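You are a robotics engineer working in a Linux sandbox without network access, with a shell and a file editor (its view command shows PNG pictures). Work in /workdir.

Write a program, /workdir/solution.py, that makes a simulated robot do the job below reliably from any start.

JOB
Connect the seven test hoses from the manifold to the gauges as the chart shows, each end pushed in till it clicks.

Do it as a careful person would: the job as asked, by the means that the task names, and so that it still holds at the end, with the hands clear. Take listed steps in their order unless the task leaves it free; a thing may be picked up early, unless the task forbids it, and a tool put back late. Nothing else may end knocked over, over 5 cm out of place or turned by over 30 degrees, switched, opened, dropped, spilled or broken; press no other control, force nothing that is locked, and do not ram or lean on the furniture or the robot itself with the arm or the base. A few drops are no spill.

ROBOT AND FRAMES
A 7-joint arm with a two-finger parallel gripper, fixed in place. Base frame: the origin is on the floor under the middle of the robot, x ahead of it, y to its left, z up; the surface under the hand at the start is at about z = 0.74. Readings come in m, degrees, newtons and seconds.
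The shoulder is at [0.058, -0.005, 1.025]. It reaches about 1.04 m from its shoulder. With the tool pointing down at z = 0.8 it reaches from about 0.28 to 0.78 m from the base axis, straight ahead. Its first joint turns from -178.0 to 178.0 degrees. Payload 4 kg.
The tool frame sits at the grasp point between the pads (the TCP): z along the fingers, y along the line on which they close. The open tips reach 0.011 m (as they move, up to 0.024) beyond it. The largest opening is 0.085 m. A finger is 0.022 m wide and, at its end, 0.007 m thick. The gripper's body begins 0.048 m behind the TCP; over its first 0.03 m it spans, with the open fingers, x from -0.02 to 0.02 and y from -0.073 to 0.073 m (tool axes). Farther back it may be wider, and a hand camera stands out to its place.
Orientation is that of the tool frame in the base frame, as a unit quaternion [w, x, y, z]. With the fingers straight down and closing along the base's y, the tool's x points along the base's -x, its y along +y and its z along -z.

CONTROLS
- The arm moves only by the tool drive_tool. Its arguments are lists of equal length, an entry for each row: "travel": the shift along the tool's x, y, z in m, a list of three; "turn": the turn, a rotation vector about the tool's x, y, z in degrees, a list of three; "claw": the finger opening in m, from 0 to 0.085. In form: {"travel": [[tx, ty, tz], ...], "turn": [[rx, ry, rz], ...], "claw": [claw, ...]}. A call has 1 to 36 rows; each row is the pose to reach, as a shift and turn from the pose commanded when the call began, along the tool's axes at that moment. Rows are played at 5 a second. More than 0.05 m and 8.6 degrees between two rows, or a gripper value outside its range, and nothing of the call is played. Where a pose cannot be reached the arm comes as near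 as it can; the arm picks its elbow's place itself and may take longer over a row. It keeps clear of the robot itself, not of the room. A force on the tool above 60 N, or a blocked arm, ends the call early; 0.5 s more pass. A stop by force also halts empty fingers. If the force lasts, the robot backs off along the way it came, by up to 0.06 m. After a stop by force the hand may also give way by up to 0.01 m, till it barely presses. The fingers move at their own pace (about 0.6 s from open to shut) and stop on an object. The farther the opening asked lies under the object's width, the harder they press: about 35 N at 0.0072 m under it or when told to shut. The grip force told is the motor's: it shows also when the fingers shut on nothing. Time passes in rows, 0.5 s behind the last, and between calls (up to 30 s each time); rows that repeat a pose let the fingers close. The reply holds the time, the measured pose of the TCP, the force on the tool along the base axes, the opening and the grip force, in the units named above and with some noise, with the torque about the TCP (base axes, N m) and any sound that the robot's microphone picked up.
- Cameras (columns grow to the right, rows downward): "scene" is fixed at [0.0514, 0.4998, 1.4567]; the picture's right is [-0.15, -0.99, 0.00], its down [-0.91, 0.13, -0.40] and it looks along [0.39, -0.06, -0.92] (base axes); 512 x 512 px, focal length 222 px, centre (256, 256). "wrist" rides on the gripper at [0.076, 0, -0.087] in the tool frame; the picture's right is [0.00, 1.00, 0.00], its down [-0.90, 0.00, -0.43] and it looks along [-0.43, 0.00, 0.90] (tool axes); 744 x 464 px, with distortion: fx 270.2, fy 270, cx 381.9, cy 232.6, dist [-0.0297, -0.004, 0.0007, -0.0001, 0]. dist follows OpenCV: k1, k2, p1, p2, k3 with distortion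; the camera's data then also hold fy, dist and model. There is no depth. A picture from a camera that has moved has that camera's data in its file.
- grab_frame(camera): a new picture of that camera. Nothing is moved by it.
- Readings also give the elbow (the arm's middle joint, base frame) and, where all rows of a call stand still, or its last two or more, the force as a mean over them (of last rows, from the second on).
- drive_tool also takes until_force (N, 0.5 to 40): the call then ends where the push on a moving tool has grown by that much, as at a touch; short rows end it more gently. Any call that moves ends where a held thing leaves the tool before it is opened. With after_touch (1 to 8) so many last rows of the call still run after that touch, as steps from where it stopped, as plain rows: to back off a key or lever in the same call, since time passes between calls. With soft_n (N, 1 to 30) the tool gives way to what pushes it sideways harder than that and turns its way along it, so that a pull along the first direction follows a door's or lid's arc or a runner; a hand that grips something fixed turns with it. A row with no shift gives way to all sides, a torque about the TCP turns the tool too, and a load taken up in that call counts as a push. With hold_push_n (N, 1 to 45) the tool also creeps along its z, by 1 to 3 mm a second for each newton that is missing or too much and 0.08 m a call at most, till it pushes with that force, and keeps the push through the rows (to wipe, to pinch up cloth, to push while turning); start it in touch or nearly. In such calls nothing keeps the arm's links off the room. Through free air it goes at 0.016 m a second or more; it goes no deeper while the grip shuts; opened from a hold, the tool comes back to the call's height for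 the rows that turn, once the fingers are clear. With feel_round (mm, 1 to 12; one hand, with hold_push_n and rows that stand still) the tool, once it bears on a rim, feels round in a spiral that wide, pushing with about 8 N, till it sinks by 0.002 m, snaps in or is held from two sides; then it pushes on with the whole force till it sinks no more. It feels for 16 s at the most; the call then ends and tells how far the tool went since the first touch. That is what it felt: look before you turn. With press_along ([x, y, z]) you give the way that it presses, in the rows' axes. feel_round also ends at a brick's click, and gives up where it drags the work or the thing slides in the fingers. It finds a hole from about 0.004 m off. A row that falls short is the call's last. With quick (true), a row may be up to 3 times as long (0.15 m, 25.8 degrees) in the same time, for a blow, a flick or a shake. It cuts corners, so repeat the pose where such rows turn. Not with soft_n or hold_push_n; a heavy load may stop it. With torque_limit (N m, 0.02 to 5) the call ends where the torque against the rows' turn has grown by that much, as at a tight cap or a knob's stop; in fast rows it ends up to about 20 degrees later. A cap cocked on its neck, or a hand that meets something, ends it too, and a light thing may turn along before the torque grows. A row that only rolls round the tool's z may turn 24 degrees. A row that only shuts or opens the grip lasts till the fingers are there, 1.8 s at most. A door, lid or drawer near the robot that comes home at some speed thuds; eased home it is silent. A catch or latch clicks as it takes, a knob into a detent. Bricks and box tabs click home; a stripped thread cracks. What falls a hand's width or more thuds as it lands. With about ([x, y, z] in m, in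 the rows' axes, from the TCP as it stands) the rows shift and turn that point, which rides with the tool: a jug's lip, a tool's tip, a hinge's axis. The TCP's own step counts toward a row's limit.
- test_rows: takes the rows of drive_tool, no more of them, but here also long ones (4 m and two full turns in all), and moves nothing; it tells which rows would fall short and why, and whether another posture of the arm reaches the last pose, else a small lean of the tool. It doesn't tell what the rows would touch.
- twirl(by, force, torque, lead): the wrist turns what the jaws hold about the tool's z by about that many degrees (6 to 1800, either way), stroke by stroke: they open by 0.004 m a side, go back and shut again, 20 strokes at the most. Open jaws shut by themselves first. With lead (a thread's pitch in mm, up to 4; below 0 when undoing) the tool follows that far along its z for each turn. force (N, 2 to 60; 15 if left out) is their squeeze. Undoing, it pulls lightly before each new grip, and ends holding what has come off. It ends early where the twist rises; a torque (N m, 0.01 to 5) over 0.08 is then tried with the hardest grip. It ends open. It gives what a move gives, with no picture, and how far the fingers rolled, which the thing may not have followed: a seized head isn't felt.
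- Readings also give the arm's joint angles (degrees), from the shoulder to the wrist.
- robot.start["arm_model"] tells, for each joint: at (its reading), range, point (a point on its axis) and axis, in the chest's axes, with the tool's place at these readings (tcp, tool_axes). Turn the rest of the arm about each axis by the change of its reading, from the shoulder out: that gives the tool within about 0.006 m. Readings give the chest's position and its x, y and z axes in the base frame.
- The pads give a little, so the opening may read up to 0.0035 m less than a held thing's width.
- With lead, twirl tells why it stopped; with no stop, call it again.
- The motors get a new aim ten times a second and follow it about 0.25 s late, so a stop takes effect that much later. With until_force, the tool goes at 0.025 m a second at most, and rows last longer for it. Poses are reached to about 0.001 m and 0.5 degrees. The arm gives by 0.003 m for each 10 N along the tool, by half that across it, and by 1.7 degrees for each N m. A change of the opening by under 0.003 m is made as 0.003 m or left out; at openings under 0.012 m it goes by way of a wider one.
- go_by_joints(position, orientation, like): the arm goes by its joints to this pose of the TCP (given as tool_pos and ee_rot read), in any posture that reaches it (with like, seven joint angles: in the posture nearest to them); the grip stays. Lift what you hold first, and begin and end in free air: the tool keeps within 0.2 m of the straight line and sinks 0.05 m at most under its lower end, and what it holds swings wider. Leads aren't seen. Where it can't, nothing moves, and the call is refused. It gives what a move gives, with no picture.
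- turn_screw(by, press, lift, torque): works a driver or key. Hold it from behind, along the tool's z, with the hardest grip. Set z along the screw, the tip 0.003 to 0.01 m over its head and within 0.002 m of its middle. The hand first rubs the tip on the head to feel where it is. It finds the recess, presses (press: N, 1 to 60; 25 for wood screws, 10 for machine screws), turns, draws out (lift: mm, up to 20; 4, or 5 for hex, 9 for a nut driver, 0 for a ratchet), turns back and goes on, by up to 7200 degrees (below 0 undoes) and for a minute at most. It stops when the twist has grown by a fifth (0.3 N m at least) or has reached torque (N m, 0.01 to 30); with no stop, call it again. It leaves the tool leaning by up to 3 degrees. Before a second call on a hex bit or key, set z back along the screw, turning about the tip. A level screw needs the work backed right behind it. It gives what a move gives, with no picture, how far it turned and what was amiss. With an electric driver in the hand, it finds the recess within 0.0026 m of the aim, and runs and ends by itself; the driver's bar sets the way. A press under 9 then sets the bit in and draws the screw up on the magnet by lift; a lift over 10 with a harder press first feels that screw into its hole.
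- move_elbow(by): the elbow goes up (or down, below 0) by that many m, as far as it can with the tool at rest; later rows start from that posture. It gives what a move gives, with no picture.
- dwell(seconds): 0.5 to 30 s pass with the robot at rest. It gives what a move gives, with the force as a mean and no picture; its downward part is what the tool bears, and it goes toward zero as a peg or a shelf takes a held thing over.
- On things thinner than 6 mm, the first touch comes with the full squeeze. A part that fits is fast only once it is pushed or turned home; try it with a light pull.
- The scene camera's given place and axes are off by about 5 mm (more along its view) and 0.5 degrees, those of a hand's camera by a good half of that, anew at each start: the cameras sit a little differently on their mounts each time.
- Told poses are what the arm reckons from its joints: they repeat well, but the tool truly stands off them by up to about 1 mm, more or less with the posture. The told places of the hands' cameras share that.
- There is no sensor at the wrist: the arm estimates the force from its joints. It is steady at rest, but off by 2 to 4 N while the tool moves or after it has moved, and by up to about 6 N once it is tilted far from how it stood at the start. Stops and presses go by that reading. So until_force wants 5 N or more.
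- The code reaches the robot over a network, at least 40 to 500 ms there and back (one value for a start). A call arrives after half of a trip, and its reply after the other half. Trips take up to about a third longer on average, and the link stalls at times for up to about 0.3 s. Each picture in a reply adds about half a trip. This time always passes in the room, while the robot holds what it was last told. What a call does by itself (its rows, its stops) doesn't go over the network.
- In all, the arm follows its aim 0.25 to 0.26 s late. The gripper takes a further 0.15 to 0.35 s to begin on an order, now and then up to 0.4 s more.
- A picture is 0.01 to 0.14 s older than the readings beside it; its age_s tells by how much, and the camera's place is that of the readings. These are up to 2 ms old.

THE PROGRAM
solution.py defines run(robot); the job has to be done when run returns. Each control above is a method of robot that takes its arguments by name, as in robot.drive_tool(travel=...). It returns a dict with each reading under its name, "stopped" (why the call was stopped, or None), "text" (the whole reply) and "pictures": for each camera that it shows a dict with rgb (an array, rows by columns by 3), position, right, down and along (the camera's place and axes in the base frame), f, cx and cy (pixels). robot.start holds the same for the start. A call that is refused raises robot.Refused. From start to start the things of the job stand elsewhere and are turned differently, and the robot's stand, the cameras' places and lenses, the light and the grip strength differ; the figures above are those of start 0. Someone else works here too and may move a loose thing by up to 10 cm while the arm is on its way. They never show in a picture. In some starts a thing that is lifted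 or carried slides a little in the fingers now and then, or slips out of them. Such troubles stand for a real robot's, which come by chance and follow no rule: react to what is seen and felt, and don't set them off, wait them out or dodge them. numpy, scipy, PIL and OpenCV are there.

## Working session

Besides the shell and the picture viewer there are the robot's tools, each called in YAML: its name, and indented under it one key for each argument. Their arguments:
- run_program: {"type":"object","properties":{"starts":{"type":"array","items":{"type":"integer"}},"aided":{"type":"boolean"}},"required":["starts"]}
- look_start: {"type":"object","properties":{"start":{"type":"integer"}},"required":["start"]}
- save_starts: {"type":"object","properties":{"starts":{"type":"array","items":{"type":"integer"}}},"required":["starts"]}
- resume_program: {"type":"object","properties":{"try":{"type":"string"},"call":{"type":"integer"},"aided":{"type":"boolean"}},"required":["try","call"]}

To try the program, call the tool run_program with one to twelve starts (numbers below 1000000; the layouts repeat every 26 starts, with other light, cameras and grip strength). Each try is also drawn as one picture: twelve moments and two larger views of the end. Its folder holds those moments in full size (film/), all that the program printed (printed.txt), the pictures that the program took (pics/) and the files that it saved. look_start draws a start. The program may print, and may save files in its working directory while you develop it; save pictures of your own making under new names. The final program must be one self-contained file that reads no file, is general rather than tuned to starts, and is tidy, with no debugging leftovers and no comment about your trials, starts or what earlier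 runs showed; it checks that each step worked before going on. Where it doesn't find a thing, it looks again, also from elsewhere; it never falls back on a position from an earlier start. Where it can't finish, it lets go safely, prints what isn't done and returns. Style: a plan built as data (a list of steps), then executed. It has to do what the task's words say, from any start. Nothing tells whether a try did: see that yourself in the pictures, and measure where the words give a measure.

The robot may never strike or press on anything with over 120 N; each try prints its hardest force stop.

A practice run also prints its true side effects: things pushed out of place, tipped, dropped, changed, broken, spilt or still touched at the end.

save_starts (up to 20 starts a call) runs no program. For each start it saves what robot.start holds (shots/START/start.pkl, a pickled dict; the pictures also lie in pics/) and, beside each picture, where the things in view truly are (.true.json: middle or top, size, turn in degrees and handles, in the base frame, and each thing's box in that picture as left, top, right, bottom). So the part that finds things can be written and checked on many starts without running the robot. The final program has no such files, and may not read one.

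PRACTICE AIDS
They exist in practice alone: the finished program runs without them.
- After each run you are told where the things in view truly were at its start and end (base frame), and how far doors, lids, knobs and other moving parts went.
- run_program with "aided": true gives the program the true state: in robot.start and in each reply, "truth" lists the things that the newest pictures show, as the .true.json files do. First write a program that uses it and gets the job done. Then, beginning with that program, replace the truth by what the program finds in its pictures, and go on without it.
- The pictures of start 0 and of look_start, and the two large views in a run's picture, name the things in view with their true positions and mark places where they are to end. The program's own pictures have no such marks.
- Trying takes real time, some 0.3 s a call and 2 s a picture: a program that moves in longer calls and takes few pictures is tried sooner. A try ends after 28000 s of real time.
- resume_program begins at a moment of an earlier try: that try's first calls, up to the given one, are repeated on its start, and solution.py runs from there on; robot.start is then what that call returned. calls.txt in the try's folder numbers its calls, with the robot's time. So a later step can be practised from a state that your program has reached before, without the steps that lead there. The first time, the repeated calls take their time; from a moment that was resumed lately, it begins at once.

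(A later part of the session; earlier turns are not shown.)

```bash
cd /workdir; cat src/f_room.py src/g_motion.py
```

```text
# ---------------------------------------------------------------- clearance

FINGER = [(x, y, z, 0) for x in (-11, 0, 11) for y in (0, 7) for z in (24, 14)] + [
    (x * side, y, z, radius) for side in (-1, 1)
    for x, y, z, radius in ((4, 7, 2, 8), (4, 7, -13, 8), (6, 20, -28, 12), (6, 8, -40, 13), (6, 34, -55, 14))]
BODY = [(0, -25, -70, 22), (0, 0, -70, 22), (0, 25, -70, 22), (85, -10, -95, 22), (85, 10, -95, 22),
        (55, 0, -100, 18), (55, -25, -150, 27), (55, 25, -150, 27), (-42, 0, -98, 25)] + [
    (0, 0, z, 46) for z in range(-115, -340, -40)]


def hand_balls(opening):
    """Centres (tool frame) and radii of balls that make up the hand."""
    fingers = [(x, side * (y + 500 * opening), z, radius) for x, y, z, radius in FINGER for side in (-1, 1)]
    balls = np.array(fingers + BODY) / 1000
    return balls[:, :3], balls[:, 3]


def outside(*beyond):
    """Signed distance from a box, given how far points lie beyond it along each axis."""
    beyond = np.stack(np.broadcast_arrays(*beyond))
    return np.linalg.norm(np.maximum(beyond, 0), axis=0) + np.minimum(beyond.max(0), 0)


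def hose_gap(points, hoses):
    """Distance from hoses and their loose plugs."""
    gap = np.full(points.shape[:-1], 0.1)
    plugs = [plug.centre + along * plug.way for hose in hoses for plug in hose.plugs
             for along in (-0.017, -0.007, 0.002, 0.009, 0.018)]
    for cloud, radius in (([point for hose in hoses for point in hose.points], 0.0025), (plugs, 0.008)):
        if cloud:
            gap = np.minimum(gap, spatial.cKDTree(cloud).query(points, distance_upper_bound=0.11)[0] - radius)
    return gap


def without(hose, handle):
    """A hose less the plug or stretch that is to be taken."""
    along = (hose.points - handle.centre) @ handle.way
    beside = np.linalg.norm(hose.points - handle.centre - along[:, None] * handle.way, axis=1)
    return Hose(hose.points[(abs(along) > 0.045) | (beside > 0.004 + 0.25 * abs(along))], None,
                [plug for plug in hose.plugs if np.linalg.norm(plug.centre - handle.centre) > 0.008])


def guessed(points):
    """A hose that is believed to run through points, but has not been seen there."""
    return Hose(points, np.zeros(len(points)), [])


def arch(ferrule, other):
    return guessed(curve(ferrule, 0.17 * UP, other, 0.17 * UP))


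def trailing(ferrule, end):
    return guessed(curve(ferrule, 0.09 * UP, end, 0.3 * (ferrule - end)))


def outline(hose):
    """The points of a hose and its plugs, and how well each showed."""
    plugs = [plug.centre + along * plug.way for plug in hose.plugs for along in np.arange(-0.018, 0.025, 0.006)]
    return np.vstack([hose.points, *plugs]), np.r_[hose.seen, np.full(len(plugs), 0.5)]


def crossings(upper, lower):
    """How many more times one hose passes over another than under it."""
    (a, a_seen), (b, b_seen) = outline(upper), outline(lower)
    apart = np.linalg.norm((a[:, None] - b)[..., :2], axis=-1)
    places, count = ndimage.label(apart < 0.0075, np.ones((3, 3)))
    total = 0
    for i, j in ndimage.minimum_position(apart, places, range(1, count + 1)):
        if apart[i, j] < 0.0043:
            here, there = slice(max(i - 1, 0), i + 2), slice(max(j - 1, 0), j + 2)
            total += np.sign(125 * (a[here, 2].mean() - b[there, 2].mean()) + a_seen[here].min() - b_seen[there].min())
    return total


class Room:
    """What is known to be on the bench, and how far the hand stays from it."""

    def __init__(self, bench):
        self.bench = bench
        self.hoses = {}
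        self.seated = {}
        self.misses = []

    def anchors(self, colour):
        return [port for port, owner in self.seated.items() if owner == colour]

    def seated_plug(self, port):
        return Plug(self.bench.ports[port] + 0.013 * UP, -UP, 1.0)

    def ferrule(self, port):
        return self.bench.ports[port] + 0.038 * UP

    def others(self, colour):
        return [hose for name, hose in self.hoses.items() if name != colour]

    def hindering(self, colour):
        """The loose hoses that lie on this one, or where it is to go."""
        route = np.linspace(*self.bench.ports[ENDS[colour]], 20)
        own = self.hoses.get(colour)
        return [name for name, hose in self.hoses.items() if name != colour and not self.anchors(name)
                and (own and hose.plugs and crossings(hose, own) > 0
                     or np.linalg.norm((outline(hose)[0][:, None] - route)[..., :2], axis=-1).min() < 0.035)]

    def solid_gap(self, points):
        """Distance from the table, the fixtures, the seated plugs and the space left to the chart."""
        x, y, z = np.moveaxis(self.bench.local(points), -1, 0)
        ends = abs(x) - 0.162
        gaps = [z, outside(ends, abs(y + 0.002) - 0.027, z - PORT_HEIGHT),
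                outside(ends, abs(y - 0.1775) - 0.0775, z - PORT_HEIGHT),
                np.maximum(outside(ends, abs(y - 0.2085) - 0.0465, z - 0.105),
                           0.81 * (z - PORT_HEIGHT) - 0.59 * (y - 0.162) - 0.012),
                outside(ends - 0.023, np.minimum(abs(y + 0.002), abs(y - 0.178)) - 0.012, z - 0.01),
                outside(abs(x) - 0.42, 0.89 * (0.27 + 0.5 * over(z, 0.08) - y), z - 0.36)]
        for u, v, _ in self.bench.local(self.bench.ports[list(self.seated)]):
            away = np.hypot(x - u, y - v)
            gaps += [outside(away - 0.0087, z - 0.064), outside(away - 0.0045, z - 0.08)]
        return np.min(gaps, 0)

    def gaps(self, poses, opening, hoses):
        """For tool poses, the hand's least distance from solids, and that of its fingers and its body from hoses."""
        centres, radii = hand_balls(opening)
        points = poses.p[:, None] + centres @ poses.R.transpose(0, 2, 1)
        soft, fingers = hose_gap(points, hoses) - radii, centres[:, 2] > 0
        return (self.solid_gap(points) - radii).min(1), soft[:, fingers].min(1), soft[:, ~fingers].min(1)


# ---------------------------------------------------------------- moving about the bench

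def tilted(facing, tilt, roll=0.0):
    """Tool axes with x toward facing, the fingers tipped that way by tilt and sideways by roll (radians)."""
    tilt, roll = np.asarray(tilt)[..., None], np.asarray(roll)[..., None]
    down = np.sin(roll) * np.cross(UP, facing) - np.cos(roll) * UP
    return frame(np.sin(tilt) * facing + np.cos(tilt) * down, facing)


class Mover:
    """Chooses poses and ways for the hand that the arm can reach and that are clear of the room."""

    def __init__(self, arm):
        self.arm, self.room = arm, None
        self.random = np.random.default_rng(0)
        arm.move(claw=READY)
        self.sight = arm.look()

    def postures(self, poses):
        """Postures for tool poses, with a cost that is infinite out of reach and high near a limit."""
        q, reached = self.arm.joints.solve(poses.p, poses.R)
        _, _, swivel, elbow, twist, wrist, roll = abs(np.degrees(q)).T
        strain = (over(30, wrist) + over(wrist, 103) + over(30, elbow) + over(elbow, 130) + over(roll, 160)
                  + over(swivel, 15) / 5 + over(twist, 130)) / 15
        return q, np.where(reached, strain, np.inf)

    def inward(self, place):
        return unit((self.arm.joints.points[0] - place) * [1, 1, 0])

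    def travel(self, goal, carried=None):
        """Go to a pose by the joints, by way of raised poses where the direct way is not clear."""
        arm, hoses = self.arm, self.room.others(carried)
        ends = [shifted(pose, rise * UP + over(rise, 0.1) * self.inward(pose.p) * (self.reach(pose) > 0.62))
                for pose in (arm.pose, goal) for rise in ((0.0, 0.04, 0.08, 0.13) if carried else (0.0, 0.06, 0.13, 0.22))]
        q, strain = self.postures(stacked(ends))
        q[0], strain[0] = arm.posture, 0
        routes = [list(dict.fromkeys([0, out, 4 + back, 4])) for out in range(4) for back in range(4)]
        best = (-np.inf, None)
        for route in sorted(routes, key=lambda stops: (len(stops), sum(k % 4 for k in stops))):
            if np.isfinite(strain[route]).all():
                path = np.vstack([np.linspace(q[a], q[b], 25) for a, b in zip(route, route[1:])])
                solid, *soft = self.room.gaps(Pose(*arm.joints.forward(path)[:2]), arm.opening, hoses)
                soft = np.min(soft, 0)
                margin = min(solid.min() - min(0.03, 0.8 * solid[0], 0.8 * solid[-1]),
                             0.1 * (soft.min() - min(0.025, soft[0] - 0.003, soft[-1] - 0.003)), 0)
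                best = max(best, (margin, route), key=lambda option: option[0])
                if margin == 0:
                    break
        if best[0] < -0.005:
            raise Setback("there is no clear way to a pose")
        for k in best[1][1:]:
            arm.swing(ends[k], q[k])

    def reach(self, poses):
        """How far the wrist is from the shoulder."""
        return np.linalg.norm(poses.p - 0.31 * poses.R[..., 2] - self.arm.joints.points[1], axis=-1)

    def view(self, spot, region, facing=None, leeway=0.03, count=500):
        """Take a picture of a region's points with the hand camera as near as can be to a spot."""
        arm, random = self.arm, self.random
        facing = arm.pose.R[:, 0] if facing is None else facing
        veer = random.normal(0, 1, count) * random.choice([0.1, 0.5, 1.5], count)
        axes = tilted(heading(np.arctan2(facing[1], facing[0]) + veer), random.uniform(-0.35, 0.7, count),
                      random.normal(0, 0.25, count))
        inward = self.inward(spot)
        beyond = over(np.linalg.norm(spot - arm.joints.points[0]), 0.72)
        stray = random.normal(0, leeway, (count, 3)) + random.exponential(leeway, (count, 1)) * (inward + UP / 2)
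        stray = 2 * random.random((count, 1)) ** 2 * stray + random.uniform(0, 1.5 * beyond, (count, 1)) * inward
        poses = Pose(spot + stray - axes @ arm.eye.p, axes)
        local = (region - poses.p[:, None]) @ axes
        uv = self.sight.project(self.sight.tool.p + local @ self.sight.tool.R.T)
        hidden = 1 - np.mean([self.sight.shows(uv + [0, down]) for down in (-20, 0, 20)], (0, 2))
        solid, *soft = self.room.gaps(poses, READY, self.room.others(None))
        cost = (8 * hidden + np.linalg.norm(stray, axis=1) / leeway / 2 + abs(veer) + 2 * (1 + axes[:, 2, 2])
                + np.linalg.norm(uv.mean(1) - self.sight.centre + [0, 90], axis=1) / 300)
        cost[(solid < 0.025) | (np.min(soft, 0) < 0.025) | (self.reach(poses) > 0.72)] = np.inf
        order = np.argsort(cost)[:200]
        q, strain = self.postures(pick_out(poses, order))
        cost = cost[order] + strain + 0.3 * abs(q - arm.posture).max(1)
        for k in np.argsort(cost)[:4]:
            if np.isfinite(cost[k]):
                try:
                    self.travel(pick_out(poses, order[k]))
                    return arm.look()
                except Setback:
                    continue
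        return None

    def views(self, spots, region, facing=None):
        """Pictures from those of the spots that can be reached."""
        pictures = [self.view(spot, region, facing) for spot in spots]
        return [picture for picture in pictures if picture]
```

```bash
cd /workdir; cat src/h_finder.py src/i_hands.py
```

```text
# ---------------------------------------------------------------- looking for things

SURE = 2.15


def trimmed(hose):
    """A hose less the plugs that are in doubt."""
    return hose._replace(plugs=[plug for plug in hose.plugs if plug.score > 0.5])


def end_rating(hose):
    """How sure the free plug of a hose that is seated at one end is: about 1.2 for a true one."""
    return sum(plug.score + 0.4 * hose.seen[-22:].mean() + 0.25 * hose.seen.mean() for plug in hose.plugs)


class Finder:
    """Keeps the room up to date by looking at it."""

    def __init__(self, mover):
        self.arm, self.mover = mover.arm, mover

    @property
    def room(self):
        return self.mover.room

    @property
    def bench(self):
        return self.room.bench

    def find_bench(self):
        """Find the ports, and from them how the hand camera sits on its mount."""
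        arm, mover = self.arm, self.mover
        mover.room = Room(spot_gauge_box(arm.look("scene"))[0])
        overview = mover.view(self.bench.world([0, 0.08, 0.38]), self.bench.ports, self.bench.ey)
        bench, score = match_ports(overview, self.bench) if overview else (None, 0)
        if score < 0.25:
            raise Setback("the ports are not where the gauge box seemed to be")
        mover.room = Room(bench)
        spots = (((-0.1, 0.05, 0.24), (-0.7, 0.7)), ((0, 0.11, 0.22), (0, 1)), ((0.1, 0.05, 0.24), (0.7, 0.7)),
                 ((0, -0.05, 0.26), (0, 1)))
        pictures = [mover.view(bench.world(spot), bench.ports, bench.axes[:, :2] @ facing) for spot, facing in spots]
        bench, arm.mount = calibrate([overview, *filter(None, pictures)], bench)
        mover.room = Room(bench)
        table = lattice(bench.world([0, 0.05, 0]), bench.ex, bench.ey, 0.4, 0.1, 0.005)
        uv = overview.project(table[abs(bench.local(table)[..., 0]) > 0.2])
        grey = np.median(sample(overview.rgb, uv[overview.shows(uv)]), 0)
        arm.balance = arm.balance * grey.mean() / grey

    def survey(self, colours):
        """Look over the whole bench for these loose hoses."""
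        bench, found = self.bench, {}
        for side in (-1, 1):
            pictures = []
            for x, y in ((0.3, -0.13), (0.18, -0.04), (0.32, 0.04), (0.18, 0.11), (0.3, 0.19))[::side]:
                strip = lattice(bench.world([side * 0.26, y, 0]), bench.ex, bench.ey, 0.16, 0.08, 0.04)
                pictures += self.mover.views([bench.world([side * x, y, 0.27])], strip.reshape(-1, 3), bench.ey)
            for colour in colours:
                hose = find_hose(pictures, colour, bench)
                if rating(hose) > max(rating(found.get(colour)), 1.9):
                    found[colour] = hose
        self.room.hoses.update({colour: trimmed(hose) for colour, hose in found.items()})
        return found

    def refresh(self, pictures, spared):
        """Find again those loose hoses that the pictures no longer show where they were."""
        for colour, hose in list(self.room.hoses.items()):
            if colour != spared and not self.room.anchors(colour):
                seen = np.sum([picture.shows(picture.project(hose.points)) for picture in pictures], 0) > 1
                match = hose_match(pictures, colour, hose.points, unit(np.gradient(hose.points, axis=0)))
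                if seen.sum() > 15 and (match[seen] < 0.2).mean() > 0.35:
                    hose = find_hose(pictures, colour, self.bench)
                    if rating(hose) > SURE:
                        self.room.hoses[colour] = trimmed(hose)

    def look_around(self, middle, region, facing, height, radius, count):
        """Pictures of a region from spots on a ring above its middle."""
        angles = np.arctan2(facing[1], facing[0]) + np.pi / 2 + np.arange(count) * 2 * np.pi / count
        return self.mover.views([*(at_height(middle, height) + radius * heading(angles))], region, facing)

    def locate_loose(self, colour):
        """Find a loose hose where it was last known, else anywhere. Gives the pictures that show it."""
        room, bench = self.room, self.bench
        for height, sure, ceiling in ((0.2, SURE, 0.012), (0.3, SURE, 0.08), (None, None, None), (0.22, 1.75, 0.08)):
            hose = room.hoses.get(colour)
            if height is None:
                self.survey([colour])
            elif hose:
                tips = [tip_of(plug) for plug in hose.plugs]
                middle = np.mean([*tips, hose.points.mean(0)], 0)
                facing = unit(sum(plug.way for plug in hose.plugs) + 0.7 * bench.ey)
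                region = np.vstack([hose.points[::8], *tips * 3])
                if not tips:
                    height, region = height + 0.05, np.vstack([region + 0.06 * heading(k * np.pi / 2) for k in range(4)])
                pictures = self.look_around(middle, region, facing, height, 0.4 * height, 2 if height < 0.27 else 3)
                hose = find_hose(pictures, colour, bench, ceiling)
                if rating(hose) > 1.75:
                    room.hoses[colour] = trimmed(hose)
                if rating(hose) > sure:
                    self.refresh(pictures, colour)
                    return pictures
        raise Setback(f"the {colour} hose was not found")

    def free_ends(self, pictures, colour, port):
        """The ways in which a hose may run from its seated end: as traced from there, and from each plug in sight."""
        hose = follow_hose(pictures, colour, self.room.seated_plug(port), 0.13)
        hoses = [hose._replace(plugs=hose.plugs[1:])]
        for plug in find_plugs(pictures, colour, self.bench)[:2]:
            if 0.03 < np.linalg.norm(plug.centre - self.bench.ports[port]) < 0.39:
                points, seen = trace_hose(pictures, colour, plug.centre - 0.025 * plug.way, -plug.way, 0.13, self.room.ferrule(port))
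                hoses.append(Hose(points[::-1], seen[::-1], [plug]))
        return [hose._replace(plugs=[plug for plug in hose.plugs if plug.score > 0.65 or not self.deceptive(plug.centre)])
                for hose in hoses]

    def deceptive(self, point):
        """Whether a point lies on the lettering of the gauge box, or where the fingers have found no plug before."""
        x, y, z = self.bench.local(point)
        return (abs(x) < 0.17 and 0.095 < y < 0.125 and z < 0.052
                or any(np.linalg.norm(point - miss) < 0.02 for miss in self.room.misses))

    def locate_free_end(self, colour, port):
        """Follow a hose from its seated end to its other plug. Gives the pictures that show it."""
        bench, room, top = self.bench, self.room, self.bench.ports[port]
        end = room.hoses[colour].points[-1]
        away = unit((end - top) * [1, 1, 0])
        side = np.cross(UP, away)
        region = np.array([end + along * away + beside * side for along in (-0.08, 0, 0.08) for beside in (-0.07, 0.07)]
                          + [top, top + 0.12 * UP, (top + end) / 2 + 0.1 * UP])
        pictures = self.mover.views([at_height(end, 0.26) - 0.03 * away + 0.09 * k * side for k in (-1, 1)], region, bench.ey)
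        for attempt in range(4):
            hoses = self.free_ends(pictures, colour, port)
            hose = max(hoses, key=end_rating)
            if end_rating(hose) > 0.87 and hose.plugs[0].score > 0.6 - 0.03 * attempt:
                break
            rooted = hoses[0].seen[:25].mean() > 0.35
            hose = hoses[0]._replace(plugs=[])
            if attempt == 3 and not rooted:
                raise Setback(f"the free end of the {colour} hose was not found")
            if attempt < 3:
                middle = hose.points[-3] if rooted else top + 0.14 * heading(attempt * 2.1 + bench.yaw)
                region = lattice(middle, bench.ex, bench.ey, 0.08, 0.08, 0.08).reshape(-1, 3)
                height = 0.22 + 0.04 * attempt if rooted else 0.36
                pictures = pictures[-4:] + self.look_around(middle, region, heading(bench.yaw + attempt), height, 0.09, 2)
        room.hoses[colour] = hose
        self.refresh(pictures, colour)
        return pictures

    def find_pulled_plugs(self):
        """After plugs were heard to come out, find the ports that have lost them."""
        bench, room = self.bench, self.room
        spots = [bench.world([x, y, 0.33]) for x, y in ((-0.13, -0.06), (0, -0.1), (0.13, -0.06), (0.17, 0.12), (-0.17, 0.12))]
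        pictures = self.mover.views(spots, bench.ports, bench.ey)
        holes = {port: sum(spot_port(picture, bench.ports[port], 0.003) is not None for picture in pictures)
                 for port in room.seated}
        for port in sorted(holes, key=holes.get, reverse=True)[:self.arm.pops]:
            if holes[port] > 1:
                del room.seated[port]
        self.arm.pops = 0

    def locate(self, colour):
        ports = self.room.anchors(colour)
        return self.locate_free_end(colour, ports[0]) if ports else self.locate_loose(colour)


# ---------------------------------------------------------------- handling hoses

# A handle is a plug, or a stretch of hose at some length along it.
Choice = namedtuple("Choice", "cost handle grasp along")
# A stop is a place (bench frame) for the held handle, or for the tip that hangs from it.
Stop = namedtuple("Stop", "place hanging pause", defaults=(False, 0))
LANE = -0.08
# The grasps that are weighed up, as choices for each field with the best one first.
PLUG_GRASPS = Grasp(np.radians([56, 66, 45, 35, 20, 10, 0, -10]),
                    np.radians([0, -8, 8, -16, 16, -30, 30, -45, 45, -60, 60, -90, 90, -120, 120, -150, 150, 180]),
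                    (0, -0.0012), (0.028, 0.023), [1])
HOSE_GRASPS = Grasp(np.radians([0, 20, -20, 40, -40]), np.radians([0, -30, 30]),
                    (0.014, 0.006, -0.001), (0.045, 0.028, 0.018), [1, -1])


def hose_needed(ferrule, plug):
    """The length of hose that joins an upright ferrule to a held plug without a sharp bend."""
    span = plug.centre - 0.055 * plug.way - (ferrule + 0.03 * UP)
    bends = np.arccos(np.clip([unit(span)[..., 2], dot(unit(span), plug.way)], -1, 1))
    return np.linalg.norm(span, axis=-1) + 0.06 + 0.006 * (bends ** 2).sum(0)


class Handler:
    """Picks hoses up, carries them and lays them down."""

    def __init__(self, mover):
        self.arm, self.mover, self.random = mover.arm, mover, mover.random
        self.colour = self.held = self.along = None
        self.curl, self.far_part = 0.0, None

    @property
    def room(self):
        return self.mover.room

    @property
    def bench(self):
        return self.room.bench

    @property
    def anchor(self):
        """The port in which the other end of the held hose is seated, or None."""
        return next(iter(self.room.anchors(self.colour)), None)

    def grasp_costs(self, poses, claw, hoses):
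        """What speaks against coming down to tool poses and shutting the fingers there."""
        cost = np.full(len(poses.p), np.inf)
        fits = (self.room.gaps(poses, claw, [])[0] > 0.0005) & (self.mover.reach(poses) < 0.73) & (poses.R[:, 2, 2] < -0.3)
        if fits.any():
            poses = pick_out(poses, fits)
            stages = [(0, claw), (0, claw - 0.01), (0.012, claw), (0.03, claw), (0.06, claw)]
            solid, fingers, body = np.min([self.room.gaps(shifted(poses, rise * UP), opening, hoses)
                                           for rise, opening in stages], 0)
            strain = np.maximum(*(self.mover.postures(shifted(poses, rise * UP))[1] for rise in (0, 0.06)))
            cost[fits] = (np.where(solid > 0.0005, strain, np.inf) + 500 * over(0.004, fingers) + 100 * over(0.005, body)
                          + 3 * abs(poses.R[:, 2, 1]))
        return cost

    def best_grasp(self, colour, handle, along):
        options = PLUG_GRASPS if along is None else HOSE_GRASPS
        hoses, own, choices = self.room.others(colour), without(self.room.hoses[colour], handle), []
        for claw in options.claw:
            grasps = Grasp(*combinations(*options._replace(claw=claw)))
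            poses = grasp_pose(handle, grasps)
            _, fingers, body = np.min([self.room.gaps(shifted(poses, rise * UP), claw, [own]) for rise in (0, 0.015)], 0)
            steep = np.interp(np.degrees(grasps.tilt), [20, 35, 45], [1.6, 0.5, 0]) * (along is None)
            cost = (self.grasp_costs(poses, claw, hoses) + 500 * over(0.004, fingers) + np.minimum(40 * over(0.005, body), 1)
                    + 0.8 * abs(grasps.tilt - options.tilt[0]) + steep + 0.5 * np.log(options.claw[0] / claw)
                    + (250 if along is None else 50) * (options.depth[0] - grasps.depth))
            k = cost.argmin()
            choices.append(Choice(cost[k], handle, Grasp(*(values[k] for values in grasps)), along))
        return self.cheapest(choices, 0)

    def cheapest(self, choices, chance):
        """The best of the choices; by chance another one gets its turn."""
        return min(choices, key=lambda choice: choice.cost + chance * self.random.random(),
                   default=Choice(np.inf, None, None, None))

    def plug_grasp(self, colour, chance):
        """The best grasp on a free plug of a hose."""
        return self.cheapest([self.best_grasp(colour, settled(plug), None) for plug in self.room.hoses[colour].plugs], chance)

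    def hose_grasp(self, colour, chance):
        """The best grasp on a well seen stretch of the hose itself."""
        hose, choices = self.room.hoses[colour], []
        points, ways = hose.points.copy(), unit(np.gradient(hose.points, axis=0))
        points[:, 2] = np.maximum(points[:, 2], TABLE + 0.003)
        first, wanted = (23, 0.19) if self.room.anchors(colour) else (6, 0.26)
        for k in range(first, len(points) - 6, 3):
            if hose.seen[k - 2:k + 3].min() > 0.3 and hose.seen[:k].mean() > 0.3:
                choice = self.best_grasp(colour, Plug(points[k], ways[k], 0), HOSE_LENGTH * k / (len(points) - 1))
                doubt = 2 * over(0.7, hose.seen[k - 4:k + 5].mean())
                choices.append(choice._replace(cost=choice.cost + 8 * abs(choice.along - wanted) + doubt))
        return self.cheapest(choices, chance)

    def pick(self, colour, choice, pictures):
        """Shut the fingers on a hose as chosen, after a last look at it."""
        arm, (_, handle, grasp, along) = self.arm, choice
        self.mover.travel(shifted(grasp_pose(handle, grasp), 0.06 * UP))
        picture = arm.look()
        arm.aim = picture.tool
        if along is None:
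            handle = fit_plug(pictures + [picture], colour, handle, 0.5, 300)
            in_view = picture.shows(picture.project(handle.centre + np.outer([-0.03, 0, 0.02], handle.way))).all()
            if in_view and fit_plug([picture], colour, handle, 0.15).score < 0.55 * handle.score:
                raise Setback(f"the {colour} plug is no longer where it was")
            handle = settled(handle)
        pose = grasp_pose(handle, grasp)
        pose = shifted(pose, over(0.0005, self.room.gaps(stacked([pose]), grasp.claw, [])[0][0]) * UP)
        arm.move(shifted(pose, 0.025 * UP), claw=grasp.claw)
        if arm.feel(-(0.025 if along is None else 0.027) * UP, 8, 0.004) and arm.pose.p[2] > pose.p[2] + 0.002:
            raise Setback("the fingers came down on something")
        held = in_tool(handle, arm.pose)
        arm.move(claw=0.003 if along is not None and self.room.anchors(colour) else 0, rest=1)
        least, most = (0.0125, 0.0195) if along is None else (0.0015, 0.006)
        if not least < arm.opening < most or arm.reply["grip_force"] < 1.5:
            self.room.misses.append(handle.centre)
            raise Setback(f"the fingers did not get hold of the {colour} hose")
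        self.colour, self.held, self.along = colour, held, along
        points, _, _ = hose = self.room.hoses[colour]
        self.curl = np.clip((points.mean(0) - handle.centre) @ pose.R[:, 1] / 0.018, -1, 1)
        far = points[::-1] if np.linalg.norm(points[0] - handle.centre) < np.linalg.norm(points[-1] - handle.centre) else points
        self.far_part = Hose(far[:16], None, without(hose, handle).plugs)

    def resting_place(self, length, aside, chance):
        """Where the held handle can lie flat with a length of hose behind it, and the hand has room around it."""
        arm, bench, room = self.arm, self.bench, self.room
        hoses, here = room.others(self.colour) + [self.far_part], at_height(in_base(self.held, arm.pose).centre, 0.0075)
        radius, bearing = combinations(np.linspace(0.14, 0.8, 14) ** 2, np.radians(np.arange(0, 360, 15)))
        spots = np.vstack([here, here + radius[:, None] * heading(bearing)])
        turns = np.radians(np.arange(0, 360, 15)) + np.arctan2(arm.pose.R[0, 1], -arm.pose.R[1, 1])
        plugs = Plug(*np.broadcast_arrays(spots, heading(turns)[:, None]), 1)
        lines = plugs.centre[:, :, None] + np.linspace(0.02, -length, 12)[:, None] * plugs.way[:, :, None]
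        x, y, _ = np.moveaxis(bench.local(lines), -1, 0)
        cost = (50 * over(0.012 + 0.12 * length, hose_gap(lines, hoses)).mean(2) + 40 * over(TABLE_EDGE + 0.05, y).max(2)
                + (2 if aside else 5) * np.linalg.norm(spots - here, axis=1) + aside * 15 * over(0.06, y).mean(2))
        cost += chance * self.random.random(len(spots))
        cost[((abs(x) < 0.2) & (y > -0.05) | (abs(x) > 0.46) | (y < TABLE_EDGE + 0.02) | (y > 0.23)).any(2)] = np.inf
        if self.anchor is not None:
            root = room.ferrule(self.anchor)
            hoses.append(guessed(np.linspace(root, root + 0.05 * UP, 10)))
            span = (plugs.centre - root) * [1, 1, 0]
            cost += (60 * over(0.15, np.linalg.norm(span, axis=2)) + 150 * over(hose_needed(root, plugs), 0.29)
                     + 4 * over(0.5, dot(unit(span), plugs.way)))
        taking, laying = grasp_pose(plugs, SQUARE), holding(self.held, tip_of(plugs) + 0.012 * UP, plugs.way, UP)
        cost[(self.mover.reach(laying) > 0.71) | (abs(self.mover.reach(taking) - 0.485) > 0.225)] = np.inf
        body = taking.p[:, :, None] + np.array([[0, 0, -0.07], [0, 0, -0.14], [0, 0, -0.21]]) @ np.swapaxes(taking.R, 2, 3)
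        cost += 100 * over(0.047, np.minimum(room.solid_gap(body), hose_gap(body, hoses) + 0.01)).max(2)
        best = np.repeat(np.arange(len(turns)), 10), np.argsort(cost, axis=1)[:, :10].ravel()
        taking, laying = pick_out(taking, best), pick_out(laying, best)
        cost = (cost[best] + self.grasp_costs(laying, 0.024, hoses) + 0.5 * abs(self.mover.postures(laying)[0] - arm.posture).max(1)
                + self.grasp_costs(taking, 0.024, hoses).clip(0, 2 if aside else np.inf))
        if not np.isfinite(cost.min()):
            raise Setback("there is no place to lay a hose down")
        return Plug(plugs.centre[best][cost.argmin()], plugs.way[best][cost.argmin()], 1)

    def hanging_tip(self, axes):
        """Where the far tip of a lifted hose hangs, from the TCP."""
        centre, way = axes @ self.held.centre, axes @ self.held.way
        if self.along is not None:
            return centre - self.tail() * UP
        under = unit(axes[..., 2] - way * dot(axes[..., 2], way)[:, None])
        back = 0.055 + 0.035 * np.minimum(np.linalg.norm(way[:, :2], axis=1, keepdims=True), 0.7)
        return centre + back * unit((under - way) * [1, 1, 0]) - (0.348 + 0.06 * way[:, 2:]) * UP

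    def tail(self):
        """How much of a loose hose hangs from the fingers when they lift it."""
        return HOSE_LENGTH if self.along is None else 0.02 + max(HOSE_LENGTH - self.along, self.along)

    def stop_poses(self, stop, axes, count=70):
        """Poses for a stop with the hand turned about as given, their postures and what speaks against them."""
        room, random, place = self.room, self.random, self.bench.world(stop.place)
        size = np.linspace(0, 1, count)[:, None]
        axes = Rotation.from_rotvec(0.5 * size * random.normal(0, 1, (count, 3))).as_matrix() @ axes
        stray = size * random.normal(0, 0.05, (count, 1)) * self.mover.inward(place) * (stop.place[2] > 0.02 and not stop.pause)
        poses = Pose(place + stray - (self.hanging_tip(axes) if stop.hanging else axes @ self.held.centre), axes)
        taut = 0
        if self.anchor is not None:
            lead, root = (self.along or HOSE_LENGTH + 0.02) - 0.03, room.ferrule(self.anchor)
            span = poses.p + axes @ self.held.centre - root
            poses = shifted(poses, -over(np.linalg.norm(span, axis=1, keepdims=True), lead - 0.015) * unit(span))
            taut = 60 * over(hose_needed(root, in_base(self.held, poses)), lead - 0.035)
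        q, strain = self.mover.postures(poses)
        solid, *soft = room.gaps(poses, self.arm.opening, room.others(self.colour))
        return poses, q, (strain + taut + 30 * np.linalg.norm(stray, axis=1) + 60 * over(0.02, np.min(soft, 0))
                          + 6 * over(axes[:, 2, 2], -0.55) + np.where(solid < 0.008, np.inf, 0))

    def carry(self, stops, goal):
        """Go by way of the stops to a pose, turning the hand on the way as arm and hose allow."""
        arm, last = self.arm, (stacked([goal]), *self.mover.postures(stacked([goal])))
        shares = np.minimum(np.linspace(0, 1, len(stops) + 1)[1:, None] * len(stops) / max(len(stops) - 2, 1), 1)
        turns = arm.joints.forward(arm.posture + shares * (last[1][0] - arm.posture))[1]
        layers = [self.stop_poses(stop, axes) for stop, axes in zip(stops, turns)] + [last]
        totals, before, ways = np.zeros(1), arm.posture[None], [[]]
        for (_, q, cost), stop in zip(layers, [Stop(None), *stops]):
            steps = totals + np.square(q[:, None] - before) @ [1, 1, 1, 1, 1, 2, 0.5] * (1 + 3 * stop.pause)
            totals, before = steps.min(1) + cost, q
            ways = [ways[parent] + [k] for k, parent in enumerate(steps.argmin(1))]
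        if not np.isfinite(totals.min()):
            raise Setback("there is no way to carry a hose")
        for (poses, q, _), k, stop in zip(layers, ways[totals.argmin()], [*stops, Stop(None)]):
            arm.swing(pick_out(poses, k), q[k])
            if stop.pause:
                arm.wait(stop.pause)
            if arm.opening < 0.001:
                raise Setback("a hose slipped out of the fingers")

    def place_of(self, pose):
        return self.bench.local(in_base(self.held, pose).centre)

    def landing_stops(self, landing):
        """Stops that lift the hose till it hangs, lead it around the fixtures and set its far tip on a spot."""
        x, y, z = self.place_of(self.arm.pose)
        stops = [Stop([x, y, max(z, 0.6 * self.tail())])]
        corners = [[np.sign(x) * max(abs(x), 0.25) if y > -0.05 else x, max(y, LANE)], landing[:2]]
        if corners[0][0] * landing[0] < 0.21 * abs(corners[0][0]):
            corners[1:1] = [[np.clip(u, -0.24, 0.24), LANE] for u, v in corners if v > -0.05]
        path = [np.array(corners[0])]
        for corner in corners[1:]:
            path += list(np.linspace(path[-1], corner, int(np.linalg.norm(corner - path[-1]) / 0.18) + 2)[1:])
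        stops += [Stop([*point, 0.035], True) for point in path[:-1]]
        return stops + [Stop([*landing[:2], 0.025], True, 2.5), Stop([*landing[:2], -0.02], True)]

    def arching_stops(self, end):
        """Stops that lead the held end of a seated hose between a place and the space above the seated end."""
        root = self.bench.local(self.bench.ports[self.anchor])
        if abs(end[0]) < 0.19 and end[1] > -0.03:
            return [Stop([*end[:2], 0.2]), Stop([*(0.35 * root + 0.65 * end)[:2], 0.275]), Stop([root[0], -0.02, 0.295])]
        return [Stop([(0.2 * root + 0.8 * end)[0], end[1] if end[1] > 0 else min(end[1], LANE), 0.16]),
                Stop([(0.6 * root + 0.4 * end)[0], min(end[1], -0.06) if end[1] < 0 else 0, 0.26])]

    def carry_to(self, goal, landing):
        """Carry the held handle to a pose. The far end of a loose hose is left at the landing (bench frame)."""
        here, there = self.place_of(self.arm.pose), self.place_of(goal)
        if self.anchor is not None:
            return self.carry(self.arching_stops(here) + self.arching_stops(there)[::-1], goal)
        middle = 0.6 * there + 0.4 * landing
        self.far_part = guessed(at_height(self.bench.world(landing), 0.008)[None])
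        self.carry(self.landing_stops(landing) + [Stop([*middle[:2], 0.4 * self.tail() + 0.6 * there[2]])], goal)

    def lay_down(self, aside=False, chance=0):
        """Lay the held handle down where it can be taken well: near by, or with the whole hose aside for later."""
        arm, room = self.arm, self.room
        arm.move(shifted(arm.aim, 0.035 * UP))
        whole = self.anchor is None and (aside or self.along is not None)
        length = 0.8 * self.tail() if whole else 0.06
        plug = self.resting_place(length, aside, chance)
        above = holding(self.held, tip_of(plug) + 0.03 * UP, plug.way, UP)
        if whole or np.linalg.norm(above.p - arm.aim.p) > 0.22:
            self.carry_to(above, self.bench.local(plug.centre - max(length, 0.15) * plug.way))
        else:
            self.mover.travel(above, self.colour)
        arm.feel(-0.03 * UP, 6, 0.005)
        room.hoses[self.colour] = (guessed(curve(self.far_part.points[0], 0, plug.centre, -0.1 * plug.way))
                                   if self.anchor is None else trailing(room.ferrule(self.anchor), plug.centre))
        self.let_go(0.024)
        arm.move(shifted(arm.aim, 0.06 * UP))

    def combing_line(self):
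        """Where the hand can slide over the table away from the seated end of the held hose: a pose and a shift."""
        bench, room, root = self.bench, self.room, self.room.ferrule(self.anchor)
        near, bearing, skew = combinations([0.06, 0.08, 0.11, 0.14, 0.18], np.radians(np.arange(0, 360, 10)),
                                           np.radians(np.arange(-75, 76, 15)))
        starts = at_height(root, FINGERTIP + 0.0015) + near[:, None] * heading(bearing)
        shifts = at_height(root, FINGERTIP + 0.0015) + 0.255 * heading(bearing + skew) - starts
        axes = tilted(np.sign(self.held.way[0]) * unit(shifts), np.zeros(len(near)))
        ends = bench.local(starts + shifts)
        cost = (40 * over(np.hypot(near, 0.11) + 0.04, self.along) + 50 * over(LANE, ends[:, 1])
                + 40 * over(0.06, hose_gap(starts + shifts, room.others(self.colour))) + abs(skew))
        cost[(abs(ends[:, 0]) < 0.22) & (ends[:, 1] > -0.06) | (ends[:, 1] > 0.18)] = np.inf
        for share in np.linspace(0, 1, 5):
            cost[room.solid_gap(starts + share * shifts) < 0.025] = np.inf
        best = np.argsort(cost)[:60]
        cost = cost[best] + np.max([self.grasp_costs(Pose(starts[best] + share * shifts[best], axes[best]), 0.012,
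                                                     room.others(self.colour)) for share in (0, 0.3, 0.6, 1)], 0)
        if not np.isfinite(cost.min()):
            raise Setback("there is no room to draw a hose out")
        k = best[cost.argmin()]
        return Pose(starts[k], axes[k]), shifts[k]

    def comb(self):
        """Let a hose that is seated at one end run through the fingers, which draws its free plug out onto the table."""
        arm, root = self.arm, self.room.ferrule(self.anchor)
        start, shift = self.combing_line()
        here, there = self.place_of(arm.pose), self.place_of(start)
        self.carry([Stop([*place[:2], 0.2]) for place in (here, there)], shifted(start, 0.05 * UP))
        arm.feel(-0.053 * UP, 8, 0.005)
        arm.move(shifted(arm.aim, 0.0015 * UP), claw=0.009, rest=2)
        arm.feel(shift, 12, 0.01)
        self.room.hoses[self.colour] = trailing(root, at_height(arm.pose.p, 0.008))
        self.let_go()
        arm.move(shifted(arm.aim, 0.08 * UP))

    def give_up(self):
        """Open the fingers on a hose that cannot be laid down, and note where it is to be looked for."""
        below = at_height(self.arm.pose.p, 0)
        self.room.hoses[self.colour] = (guessed(below + 0.07 * heading(np.linspace(0, 2 * np.pi, 40))) if self.anchor is None
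                                        else trailing(self.room.ferrule(self.anchor), below))
        self.let_go()

    def let_go(self, claw=READY):
        self.colour = self.held = self.along = None
        self.arm.move(claw=claw, rest=1)
```

```bash
cd /workdir; cat src/j_plugger.py src/k_job.py
```

```text
# ---------------------------------------------------------------- plugging in

# How the hand is set off while it pushes, in mm along its lean and beside it.
WIGGLE = ((0, 0), (2.5, 0), (-2.5, 0), (0, 1.5), (0, -1.5), (4.5, 0), (-4.5, 0))


class Plugger(Handler):
    """Brings held plugs into ports and pushes them home."""

    def __init__(self, mover):
        super().__init__(mover)
        self.squints = [0.0]

    @property
    def leans(self):
        return heading(self.bench.yaw + np.radians(np.arange(80, 281, 10)))

    def lean_costs(self, port, leans, holds):
        """What speaks against the hand leaning these ways at a port, for a plug that it holds as given."""
        room, top, hoses = self.room, self.bench.ports[port], self.room.others(self.colour)
        cost, gaps = np.zeros(len(leans)), []
        for held, depth in ((holds, 0.007), (holds, -0.05), (pushing_grip(), 0.012)):
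            poses = holding(held, top - depth * UP, -UP, leans)
            cost = np.maximum(cost, self.mover.postures(poses)[1])
            gaps.append(room.gaps(poses, 0.02, hoses))
        solid, fingers, body = np.min(gaps, 0)
        sight = top + 0.02 * UP + np.linspace(0.03, 0.12, 10)[:, None, None] * (leans + 0.3 * UP)
        hidden = over(0.008, np.minimum(room.solid_gap(sight), hose_gap(sight, hoses))).max(0)
        return cost + 600 * over(0.004, solid) + 200 * over(0.005, fingers) + 70 * over(0.02, body) + 200 * hidden

    def holds_well(self, slack):
        """Whether the hand holds a plug so that it has about as much room at the ports as with the best hold."""
        if self.along is not None or self.held.way[2] < np.cos(np.radians(57)):
            return False
        best = Plug(PAD, np.array([np.cos(SQUARE.tilt), 0, np.sin(SQUARE.tilt)]), 1)
        now, at_best = (min(self.lean_costs(port, self.leans, holds).min() for port in ENDS[self.colour] if port != self.anchor)
                        for holds in (self.held, best))
        return now < at_best + slack

    def spot_costs(self, spots):
        """What speaks against a free plug coming to rest at spots on the bench."""
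        x, y, _ = np.moveaxis(self.bench.local(spots), -1, 0)
        cost = (np.minimum(250 * over(TABLE_EDGE + 0.025, y), 10) + ((abs(x) < 0.19) & (y > -0.045)) * (1.5 + 2 * (y > 0.15))
                + 40 * over(0.04, hose_gap(spots, self.room.others(self.colour)))
                + 30 * over(abs(np.linalg.norm(spots[..., :2], axis=-1) - 0.52), 0.2))
        for port in self.room.seated:
            cost += 60 * over(0.045, np.linalg.norm((spots - self.bench.ports[port])[..., :2], axis=-1))
        return cost

    def landing_costs(self, port, leans, ways):
        """For each lean at a port and each way from it, what speaks against leaving the hose's free plug that way.

        The hose springs toward the side to which it curls, and pulls its plug along by an amount that is not known.
        """
        root = at_height(self.bench.ports[port], 0.008)
        drifts = 0.3 * self.curl + (0.6 - 0.2 * abs(self.curl)) * np.linspace(-1, 1, 4)
        cost = np.mean([self.spot_costs(root + radius * unit(ways + drift * np.cross(leans, UP)[:, None]))
                        for radius in (0.135, 0.18, 0.23) for drift in drifts], 0)
        x, y, _ = self.bench.local(root + 0.22 * ways).T
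        lines = root + np.linspace(0.02, 0.18, 20)[:, None] * ways[:, None]
        for hose in self.room.others(self.colour):
            cost += 0.7 * (hose_gap(lines, [guessed(at_height(hose.points, 0.008))]).min(1) < 0.006)
        cost += 2 * over(leans @ ways.T, -0.3)
        return cost + np.where((abs(x) < 0.215) & (y > -0.065) | (y < TABLE_EDGE + 0.04) | (y > 0.17), np.inf, 0)

    def approach(self):
        """The port for the held plug, the way the hand leans there, and where a loose far end is left (bench frame)."""
        bench, options = self.bench, []
        leans, ways = self.leans, heading(np.radians(np.arange(0, 360, 5)))
        for port in ENDS[self.colour]:
            cost = self.lean_costs(port, leans, self.held)
            if cost.min() > 15 and port != self.anchor:
                raise Setback(f"the hand has no room at port {PORTS[port]}")
            if self.anchor is None:
                spots = bench.local(bench.ports[port] + 0.22 * ways)
                cost = (cost[:, None] - cost.min() + self.landing_costs(port, leans, ways)
                        + np.linalg.norm(spots - self.place_of(self.arm.pose), axis=1) + (port >= 7) * 0.2 * (4 - abs(port - 10)))
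                k, way = np.unravel_index(cost.argmin(), cost.shape)
                options.append((cost.min(), port, leans[k], spots[way]))
            elif port != self.anchor:
                cost += 1.5 * over(leans @ unit(bench.ports[self.anchor] - bench.ports[port]), 0)
                options.append((cost.min(), port, leans[cost.argmin()], None))
        return min(options, key=lambda option: option[0])[1:]

    def port_shift(self, picture, port, lean):
        """How far a port lies off its reckoned place, going by the empty ports that show beside the plug."""
        ports, side, shifts = self.bench.ports, np.cross(UP, lean), []
        for k in np.flatnonzero(np.linalg.norm(ports - ports[port], axis=1) < 0.05):
            uv = None if k in self.room.seated else spot_port(picture, ports[k], 0.004)
            if uv is not None:
                ray = picture.rays(uv)[0]
                shift = picture.position - ports[k] + ray * (ports[k] - picture.position)[2] / ray[2]
                shifts += [shift] * bool(abs(shift @ side) < 0.002)
        if not shifts:
            return np.median(self.squints) * side
        shift = np.mean(shifts, 0)
        self.squints.append(shift @ side)
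        return (shift @ side) * side + 0.3 * (shift @ lean) * lean

    def line_up(self, port, lean, known, play):
        """See how the plug sits in the fingers over a port. Gives the place to aim its tip at."""
        arm, top = self.arm, self.bench.ports[port]
        arm.move(holding(known, top + 0.012 * UP, -UP, lean), step=0.015, rest=2)
        picture = arm.look()
        arm.aim = picture.tool
        self.held = fit_held(picture, known, play)
        if arm.opening < 0.0125:
            raise Setback("the plug is no longer held well")
        return top + self.port_shift(picture, port, lean)

    def depth(self, port):
        return (self.bench.ports[port] - tip_of(in_base(self.held, self.arm.pose)))[2]

    def sweep(self, top, lean, way):
        """Push a hose that lies across a port aside with the plug's nose."""
        arm = self.arm
        arm.move(shifted(arm.aim, 0.006 * UP), holding(self.held, top + 0.014 * way + 0.011 * UP, -UP, lean), step=0.005)
        arm.feel(-0.0092 * UP, 5, 0.002)
        arm.feel(-0.021 * way, 8, 0.004)

    def enter(self, port, lean):
        """Feel for the hole with the plug's tip, always at the likeliest spot that is left."""
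        arm, known, side, step = self.arm, self.held, np.cross(UP, lean), 0.00025
        spots = lattice(np.zeros(3), lean, side, 0.007, 0.004, step)
        for play in (0.3, 1.5):
            top = self.line_up(port, lean, known, play)
            belief = (1 + ((spots @ lean / 0.0016) ** 2 + (spots @ side / 0.0005) ** 2) / 3) ** -2.5
            arm.move(holding(self.held, top + 0.007 * UP, -UP, lean), step=0.005, degrees=4)
            for attempt in range(10):
                spot = spots.reshape(-1, 3)[ndimage.gaussian_filter(belief, 0.0006 / step).argmax()]
                rise = over(self.depth(port), -0.002)
                arm.move(shifted(arm.aim, rise * UP), holding(self.held, top + spot + (rise - self.depth(port)) * UP, -UP, lean), rest=1)
                arm.feel((self.depth(port) - 0.006) * UP, 5, 0.0012)
                if 0.0008 < self.depth(port) < 0.003:
                    arm.feel(-0.004 * UP, 8, 0.001)
                if self.depth(port) > 0.0028:
                    found = arm.aim.R.T @ (top + spot - self.bench.ports[port])
                    self.held = self.held._replace(centre=self.held.centre - found)
                    return
                if self.depth(port) < -0.0028:
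                    self.sweep(top, lean, unit((-1) ** attempt * lean + (-1) ** (attempt // 2) * 0.4 * side))
                else:
                    belief *= 1 - 0.9 * np.exp(-0.5 * (np.linalg.norm(spots - spot, axis=-1) / 0.0008) ** 4)
            arm.move(shifted(arm.aim, 0.006 * UP))
        raise Setback(f"the plug did not find port {PORTS[port]}")

    def push(self, port, lean, force, enough=np.inf):
        """Press the held plug down a port till it clicks or is deep enough. Tells whether it clicked.

        The hand is kept over the port against the arm's give. Where the plug binds, the hand is set off
        in turn to all sides, first against the side to which it strayed.
        """
        arm, clicks = self.arm, self.arm.clicks
        line = holding(self.held, self.bench.ports[port] - self.depth(port) * UP, -UP, lean)
        arm.move(line, degrees=2, rest=2)
        unloaded, sunk, drift, stage = arm.force[2], 0.0, np.zeros(3), 0
        offsets = np.zeros((len(WIGGLE), 3))
        for _ in range(10 + 3 * len(WIGGLE)):
            load, astray = arm.force[2] - unloaded, (line.p - arm.pose.p) * [1, 1, 0]
            if arm.clicks > clicks or self.depth(port) > enough + 0.002:
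                break
            if load > force - 2 and np.linalg.norm(astray + offsets[stage]) < 0.001:
                if stage == 0:
                    offsets = 0.001 * np.array(WIGGLE) @ [np.copysign(1, drift @ lean) * lean, np.cross(UP, lean)]
                stage += 1
                if stage == len(WIGGLE) or self.depth(port) > enough:
                    break
            deeper = np.clip((force - load) / 2000, -0.002, 0.004)
            drift = (drift + 0.8 * (astray + offsets[stage])) * (1 + deeper / sunk * 0.5 if sunk > 0.005 else 1)
            sunk += deeper
            try:
                arm.move(shifted(line, drift - sunk * UP), step=0.003, rest=2)
            except Setback:
                if arm.clicks == clicks:
                    raise
        arm.move(shifted(line, (arm.pose.p - line.p) * UP), step=0.008)
        return arm.clicks > clicks

    def seat(self, port, lean):
        """Push a plug in as far as it goes easily, then take it by the ferrule and push on its shoulder."""
        arm, top = self.arm, self.bench.ports[port]
        if self.push(port, lean, 11, 0.0055):
            return
        depth = min(self.depth(port), 0.007)
        if depth < 0.0045:
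            raise Setback(f"the plug sticks at the mouth of port {PORTS[port]}")
        self.held = pushing_grip()
        for force in (22, 29):
            arm.move(claw=0.022, rest=1)
            arm.move(holding(self.held, top - depth * UP, -UP, lean), step=0.01)
            arm.move(claw=0, rest=1)
            if not 0.006 < arm.opening < 0.0125:
                raise Setback(f"the plug did not stay in port {PORTS[port]}")
            if self.push(port, lean, force):
                return
        raise Setback(f"the plug did not click in port {PORTS[port]}")

    def leave(self, lean):
        """Let go of a seated plug and draw the hand back from it."""
        self.let_go(0.022)
        ways = stacked([shifted(self.arm.aim, back * lean + 0.05 * UP) for back in (0.05, 0.035, 0.02, 0)])
        self.arm.move(pick_out(ways, (self.mover.postures(ways)[1] + np.arange(4)).argmin()))
        self.arm.move(claw=READY)

    def plug_in(self):
        room, bench, anchor = self.room, self.bench, self.anchor
        port, lean, landing = self.approach()
        self.carry_to(holding(self.held, bench.ports[port] + 0.05 * UP, -UP, lean), landing)
        self.enter(port, lean)
        self.seat(port, lean)
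        room.seated[port], room.misses = self.colour, []
        room.hoses[self.colour] = (trailing(room.ferrule(port), at_height(bench.world(landing), 0.008)) if anchor is None
                                   else arch(room.ferrule(anchor), room.ferrule(port)))
        self.leave(lean)


# ---------------------------------------------------------------- the job

Step = namedtuple("Step", "title action tries")
ROUNDS = 3
TIME_LIMIT = 6000


def gauge_orders():
    """All orders of the hoses in which the gauges that are connected always stand in one unbroken run."""
    colours = sorted(CHART, key=lambda colour: ENDS[colour][1])
    orders = []
    for sides in product((0, -1), repeat=len(colours) - 1):
        rest = list(colours)
        orders.append(([rest.pop(side) for side in sides] + rest)[::-1])
    return orders


class Job:
    def __init__(self, robot):
        self.arm = Arm(robot)
        self.mover = Mover(self.arm)
        self.finder = Finder(self.mover)
        self.hand = Plugger(self.mover)
        self.setbacks = 0

    @property
    def room(self):
        return self.mover.room

    def take(self, colour, bias):
        """Take a hose by a plug, or by the hose itself where that is better by more than the bias."""
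        hand, pictures = self.hand, self.finder.locate(colour)
        choice = hand.plug_grasp(colour, self.setbacks)
        if choice.cost > bias:
            other = hand.hose_grasp(colour, self.setbacks)
            choice = other if other.cost + bias < choice.cost else choice
        if not np.isfinite(choice.cost):
            raise Setback(f"the {colour} hose cannot be taken")
        hand.pick(colour, choice, pictures)

    def clear_way(self, colour):
        """Lay aside the hoses that hinder this one."""
        for other in self.room.hindering(colour) if not self.room.anchors(colour) else []:
            self.take(other, 1.5 - self.setbacks)
            self.hand.lay_down(aside=True)

    def connect(self, colour, ends):
        """Push plugs of a hose home till so many of its ends are seated."""
        hand = self.hand
        for moves in range(4):
            if len(self.room.anchors(colour)) >= ends:
                return
            self.take(colour, 2.5 + 3 * moves if moves or self.setbacks % 3 < 2 else -3)
            if hand.holds_well(1.3 + moves):
                hand.plug_in()
            elif hand.along is None or hand.anchor is None:
                hand.lay_down(chance=3 * (moves + self.setbacks))
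            else:
                hand.comb()
        if len(self.room.anchors(colour)) < ends:
            raise Setback(f"no plug of the {colour} hose can be taken")

    def recover(self):
        """Get the hand free and into the open after a setback."""
        arm, hand = self.arm, self.hand
        for action in ("lay down", "open", "rise"):
            try:
                if action == "lay down" and hand.held and arm.opening > 0.006 and arm.claw == 0:
                    arm.aim = arm.pose
                    hand.lay_down()
                elif action == "open":
                    hand.give_up() if hand.held else hand.let_go()
                elif action == "rise":
                    arm.move(shifted(arm.aim, over(TABLE + 0.13, arm.aim.p[2]) * UP))
            except Setback:
                continue

    def retire(self):
        """Take the hand up and away from the hoses."""
        if not self.mover.view(self.room.bench.world([0, -0.05, 0.45]), self.room.bench.ports, self.room.bench.ey):
            raise Setback("there is no clear way up")

    def unconnected(self):
        return [colour for colour in CHART if not self.room or len(self.room.anchors(colour)) < 2]

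    def preparation(self):
        return [Step("find the bench", self.finder.find_bench, 4),
                Step("find the hoses", partial(self.finder.survey, CHART), 2)]

    def connections(self):
        """The steps for the hoses that are left, in the order that needs the fewest of them laid aside."""
        hindering = {colour: self.room.hindering(colour) for colour in CHART}
        order = min(gauge_orders(), key=lambda order: len(
            {other for k, colour in enumerate(order) for other in hindering[colour] if other in order[k:]}))
        steps = []
        for colour in order:
            if colour in self.unconnected():
                steps += [Step(f"clear the way for the {colour} hose", partial(self.clear_way, colour), 2),
                          Step(f"plug in one end of the {colour} hose", partial(self.connect, colour, 1), 5),
                          Step(f"plug in both ends of the {colour} hose", partial(self.connect, colour, 2), 6)]
        return steps

    def perform(self, step):
        """Try a step till it has worked. Tells whether it has."""
        for self.setbacks in range(step.tries):
            try:
                if self.arm.pops:
                    self.finder.find_pulled_plugs()
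                step.action()
                return True
            except Setback as setback:
                print(f"{step.title}: {setback}")
                self.recover()
        return False


def run(robot):
    job = Job(robot)
    if all(job.perform(step) for step in job.preparation()):
        for _ in range(ROUNDS):
            plan = job.connections()
            for step in plan:
                if job.arm.reply["time"] < TIME_LIMIT:
                    job.perform(step)
            job.perform(Step("draw the hand back", job.retire, 3))
            if not job.unconnected():
                break
    for colour in job.unconnected():
        print(f"Not done: the {colour} hose does not join port {CHART[colour][0]} to gauge {CHART[colour][1]}.")
```

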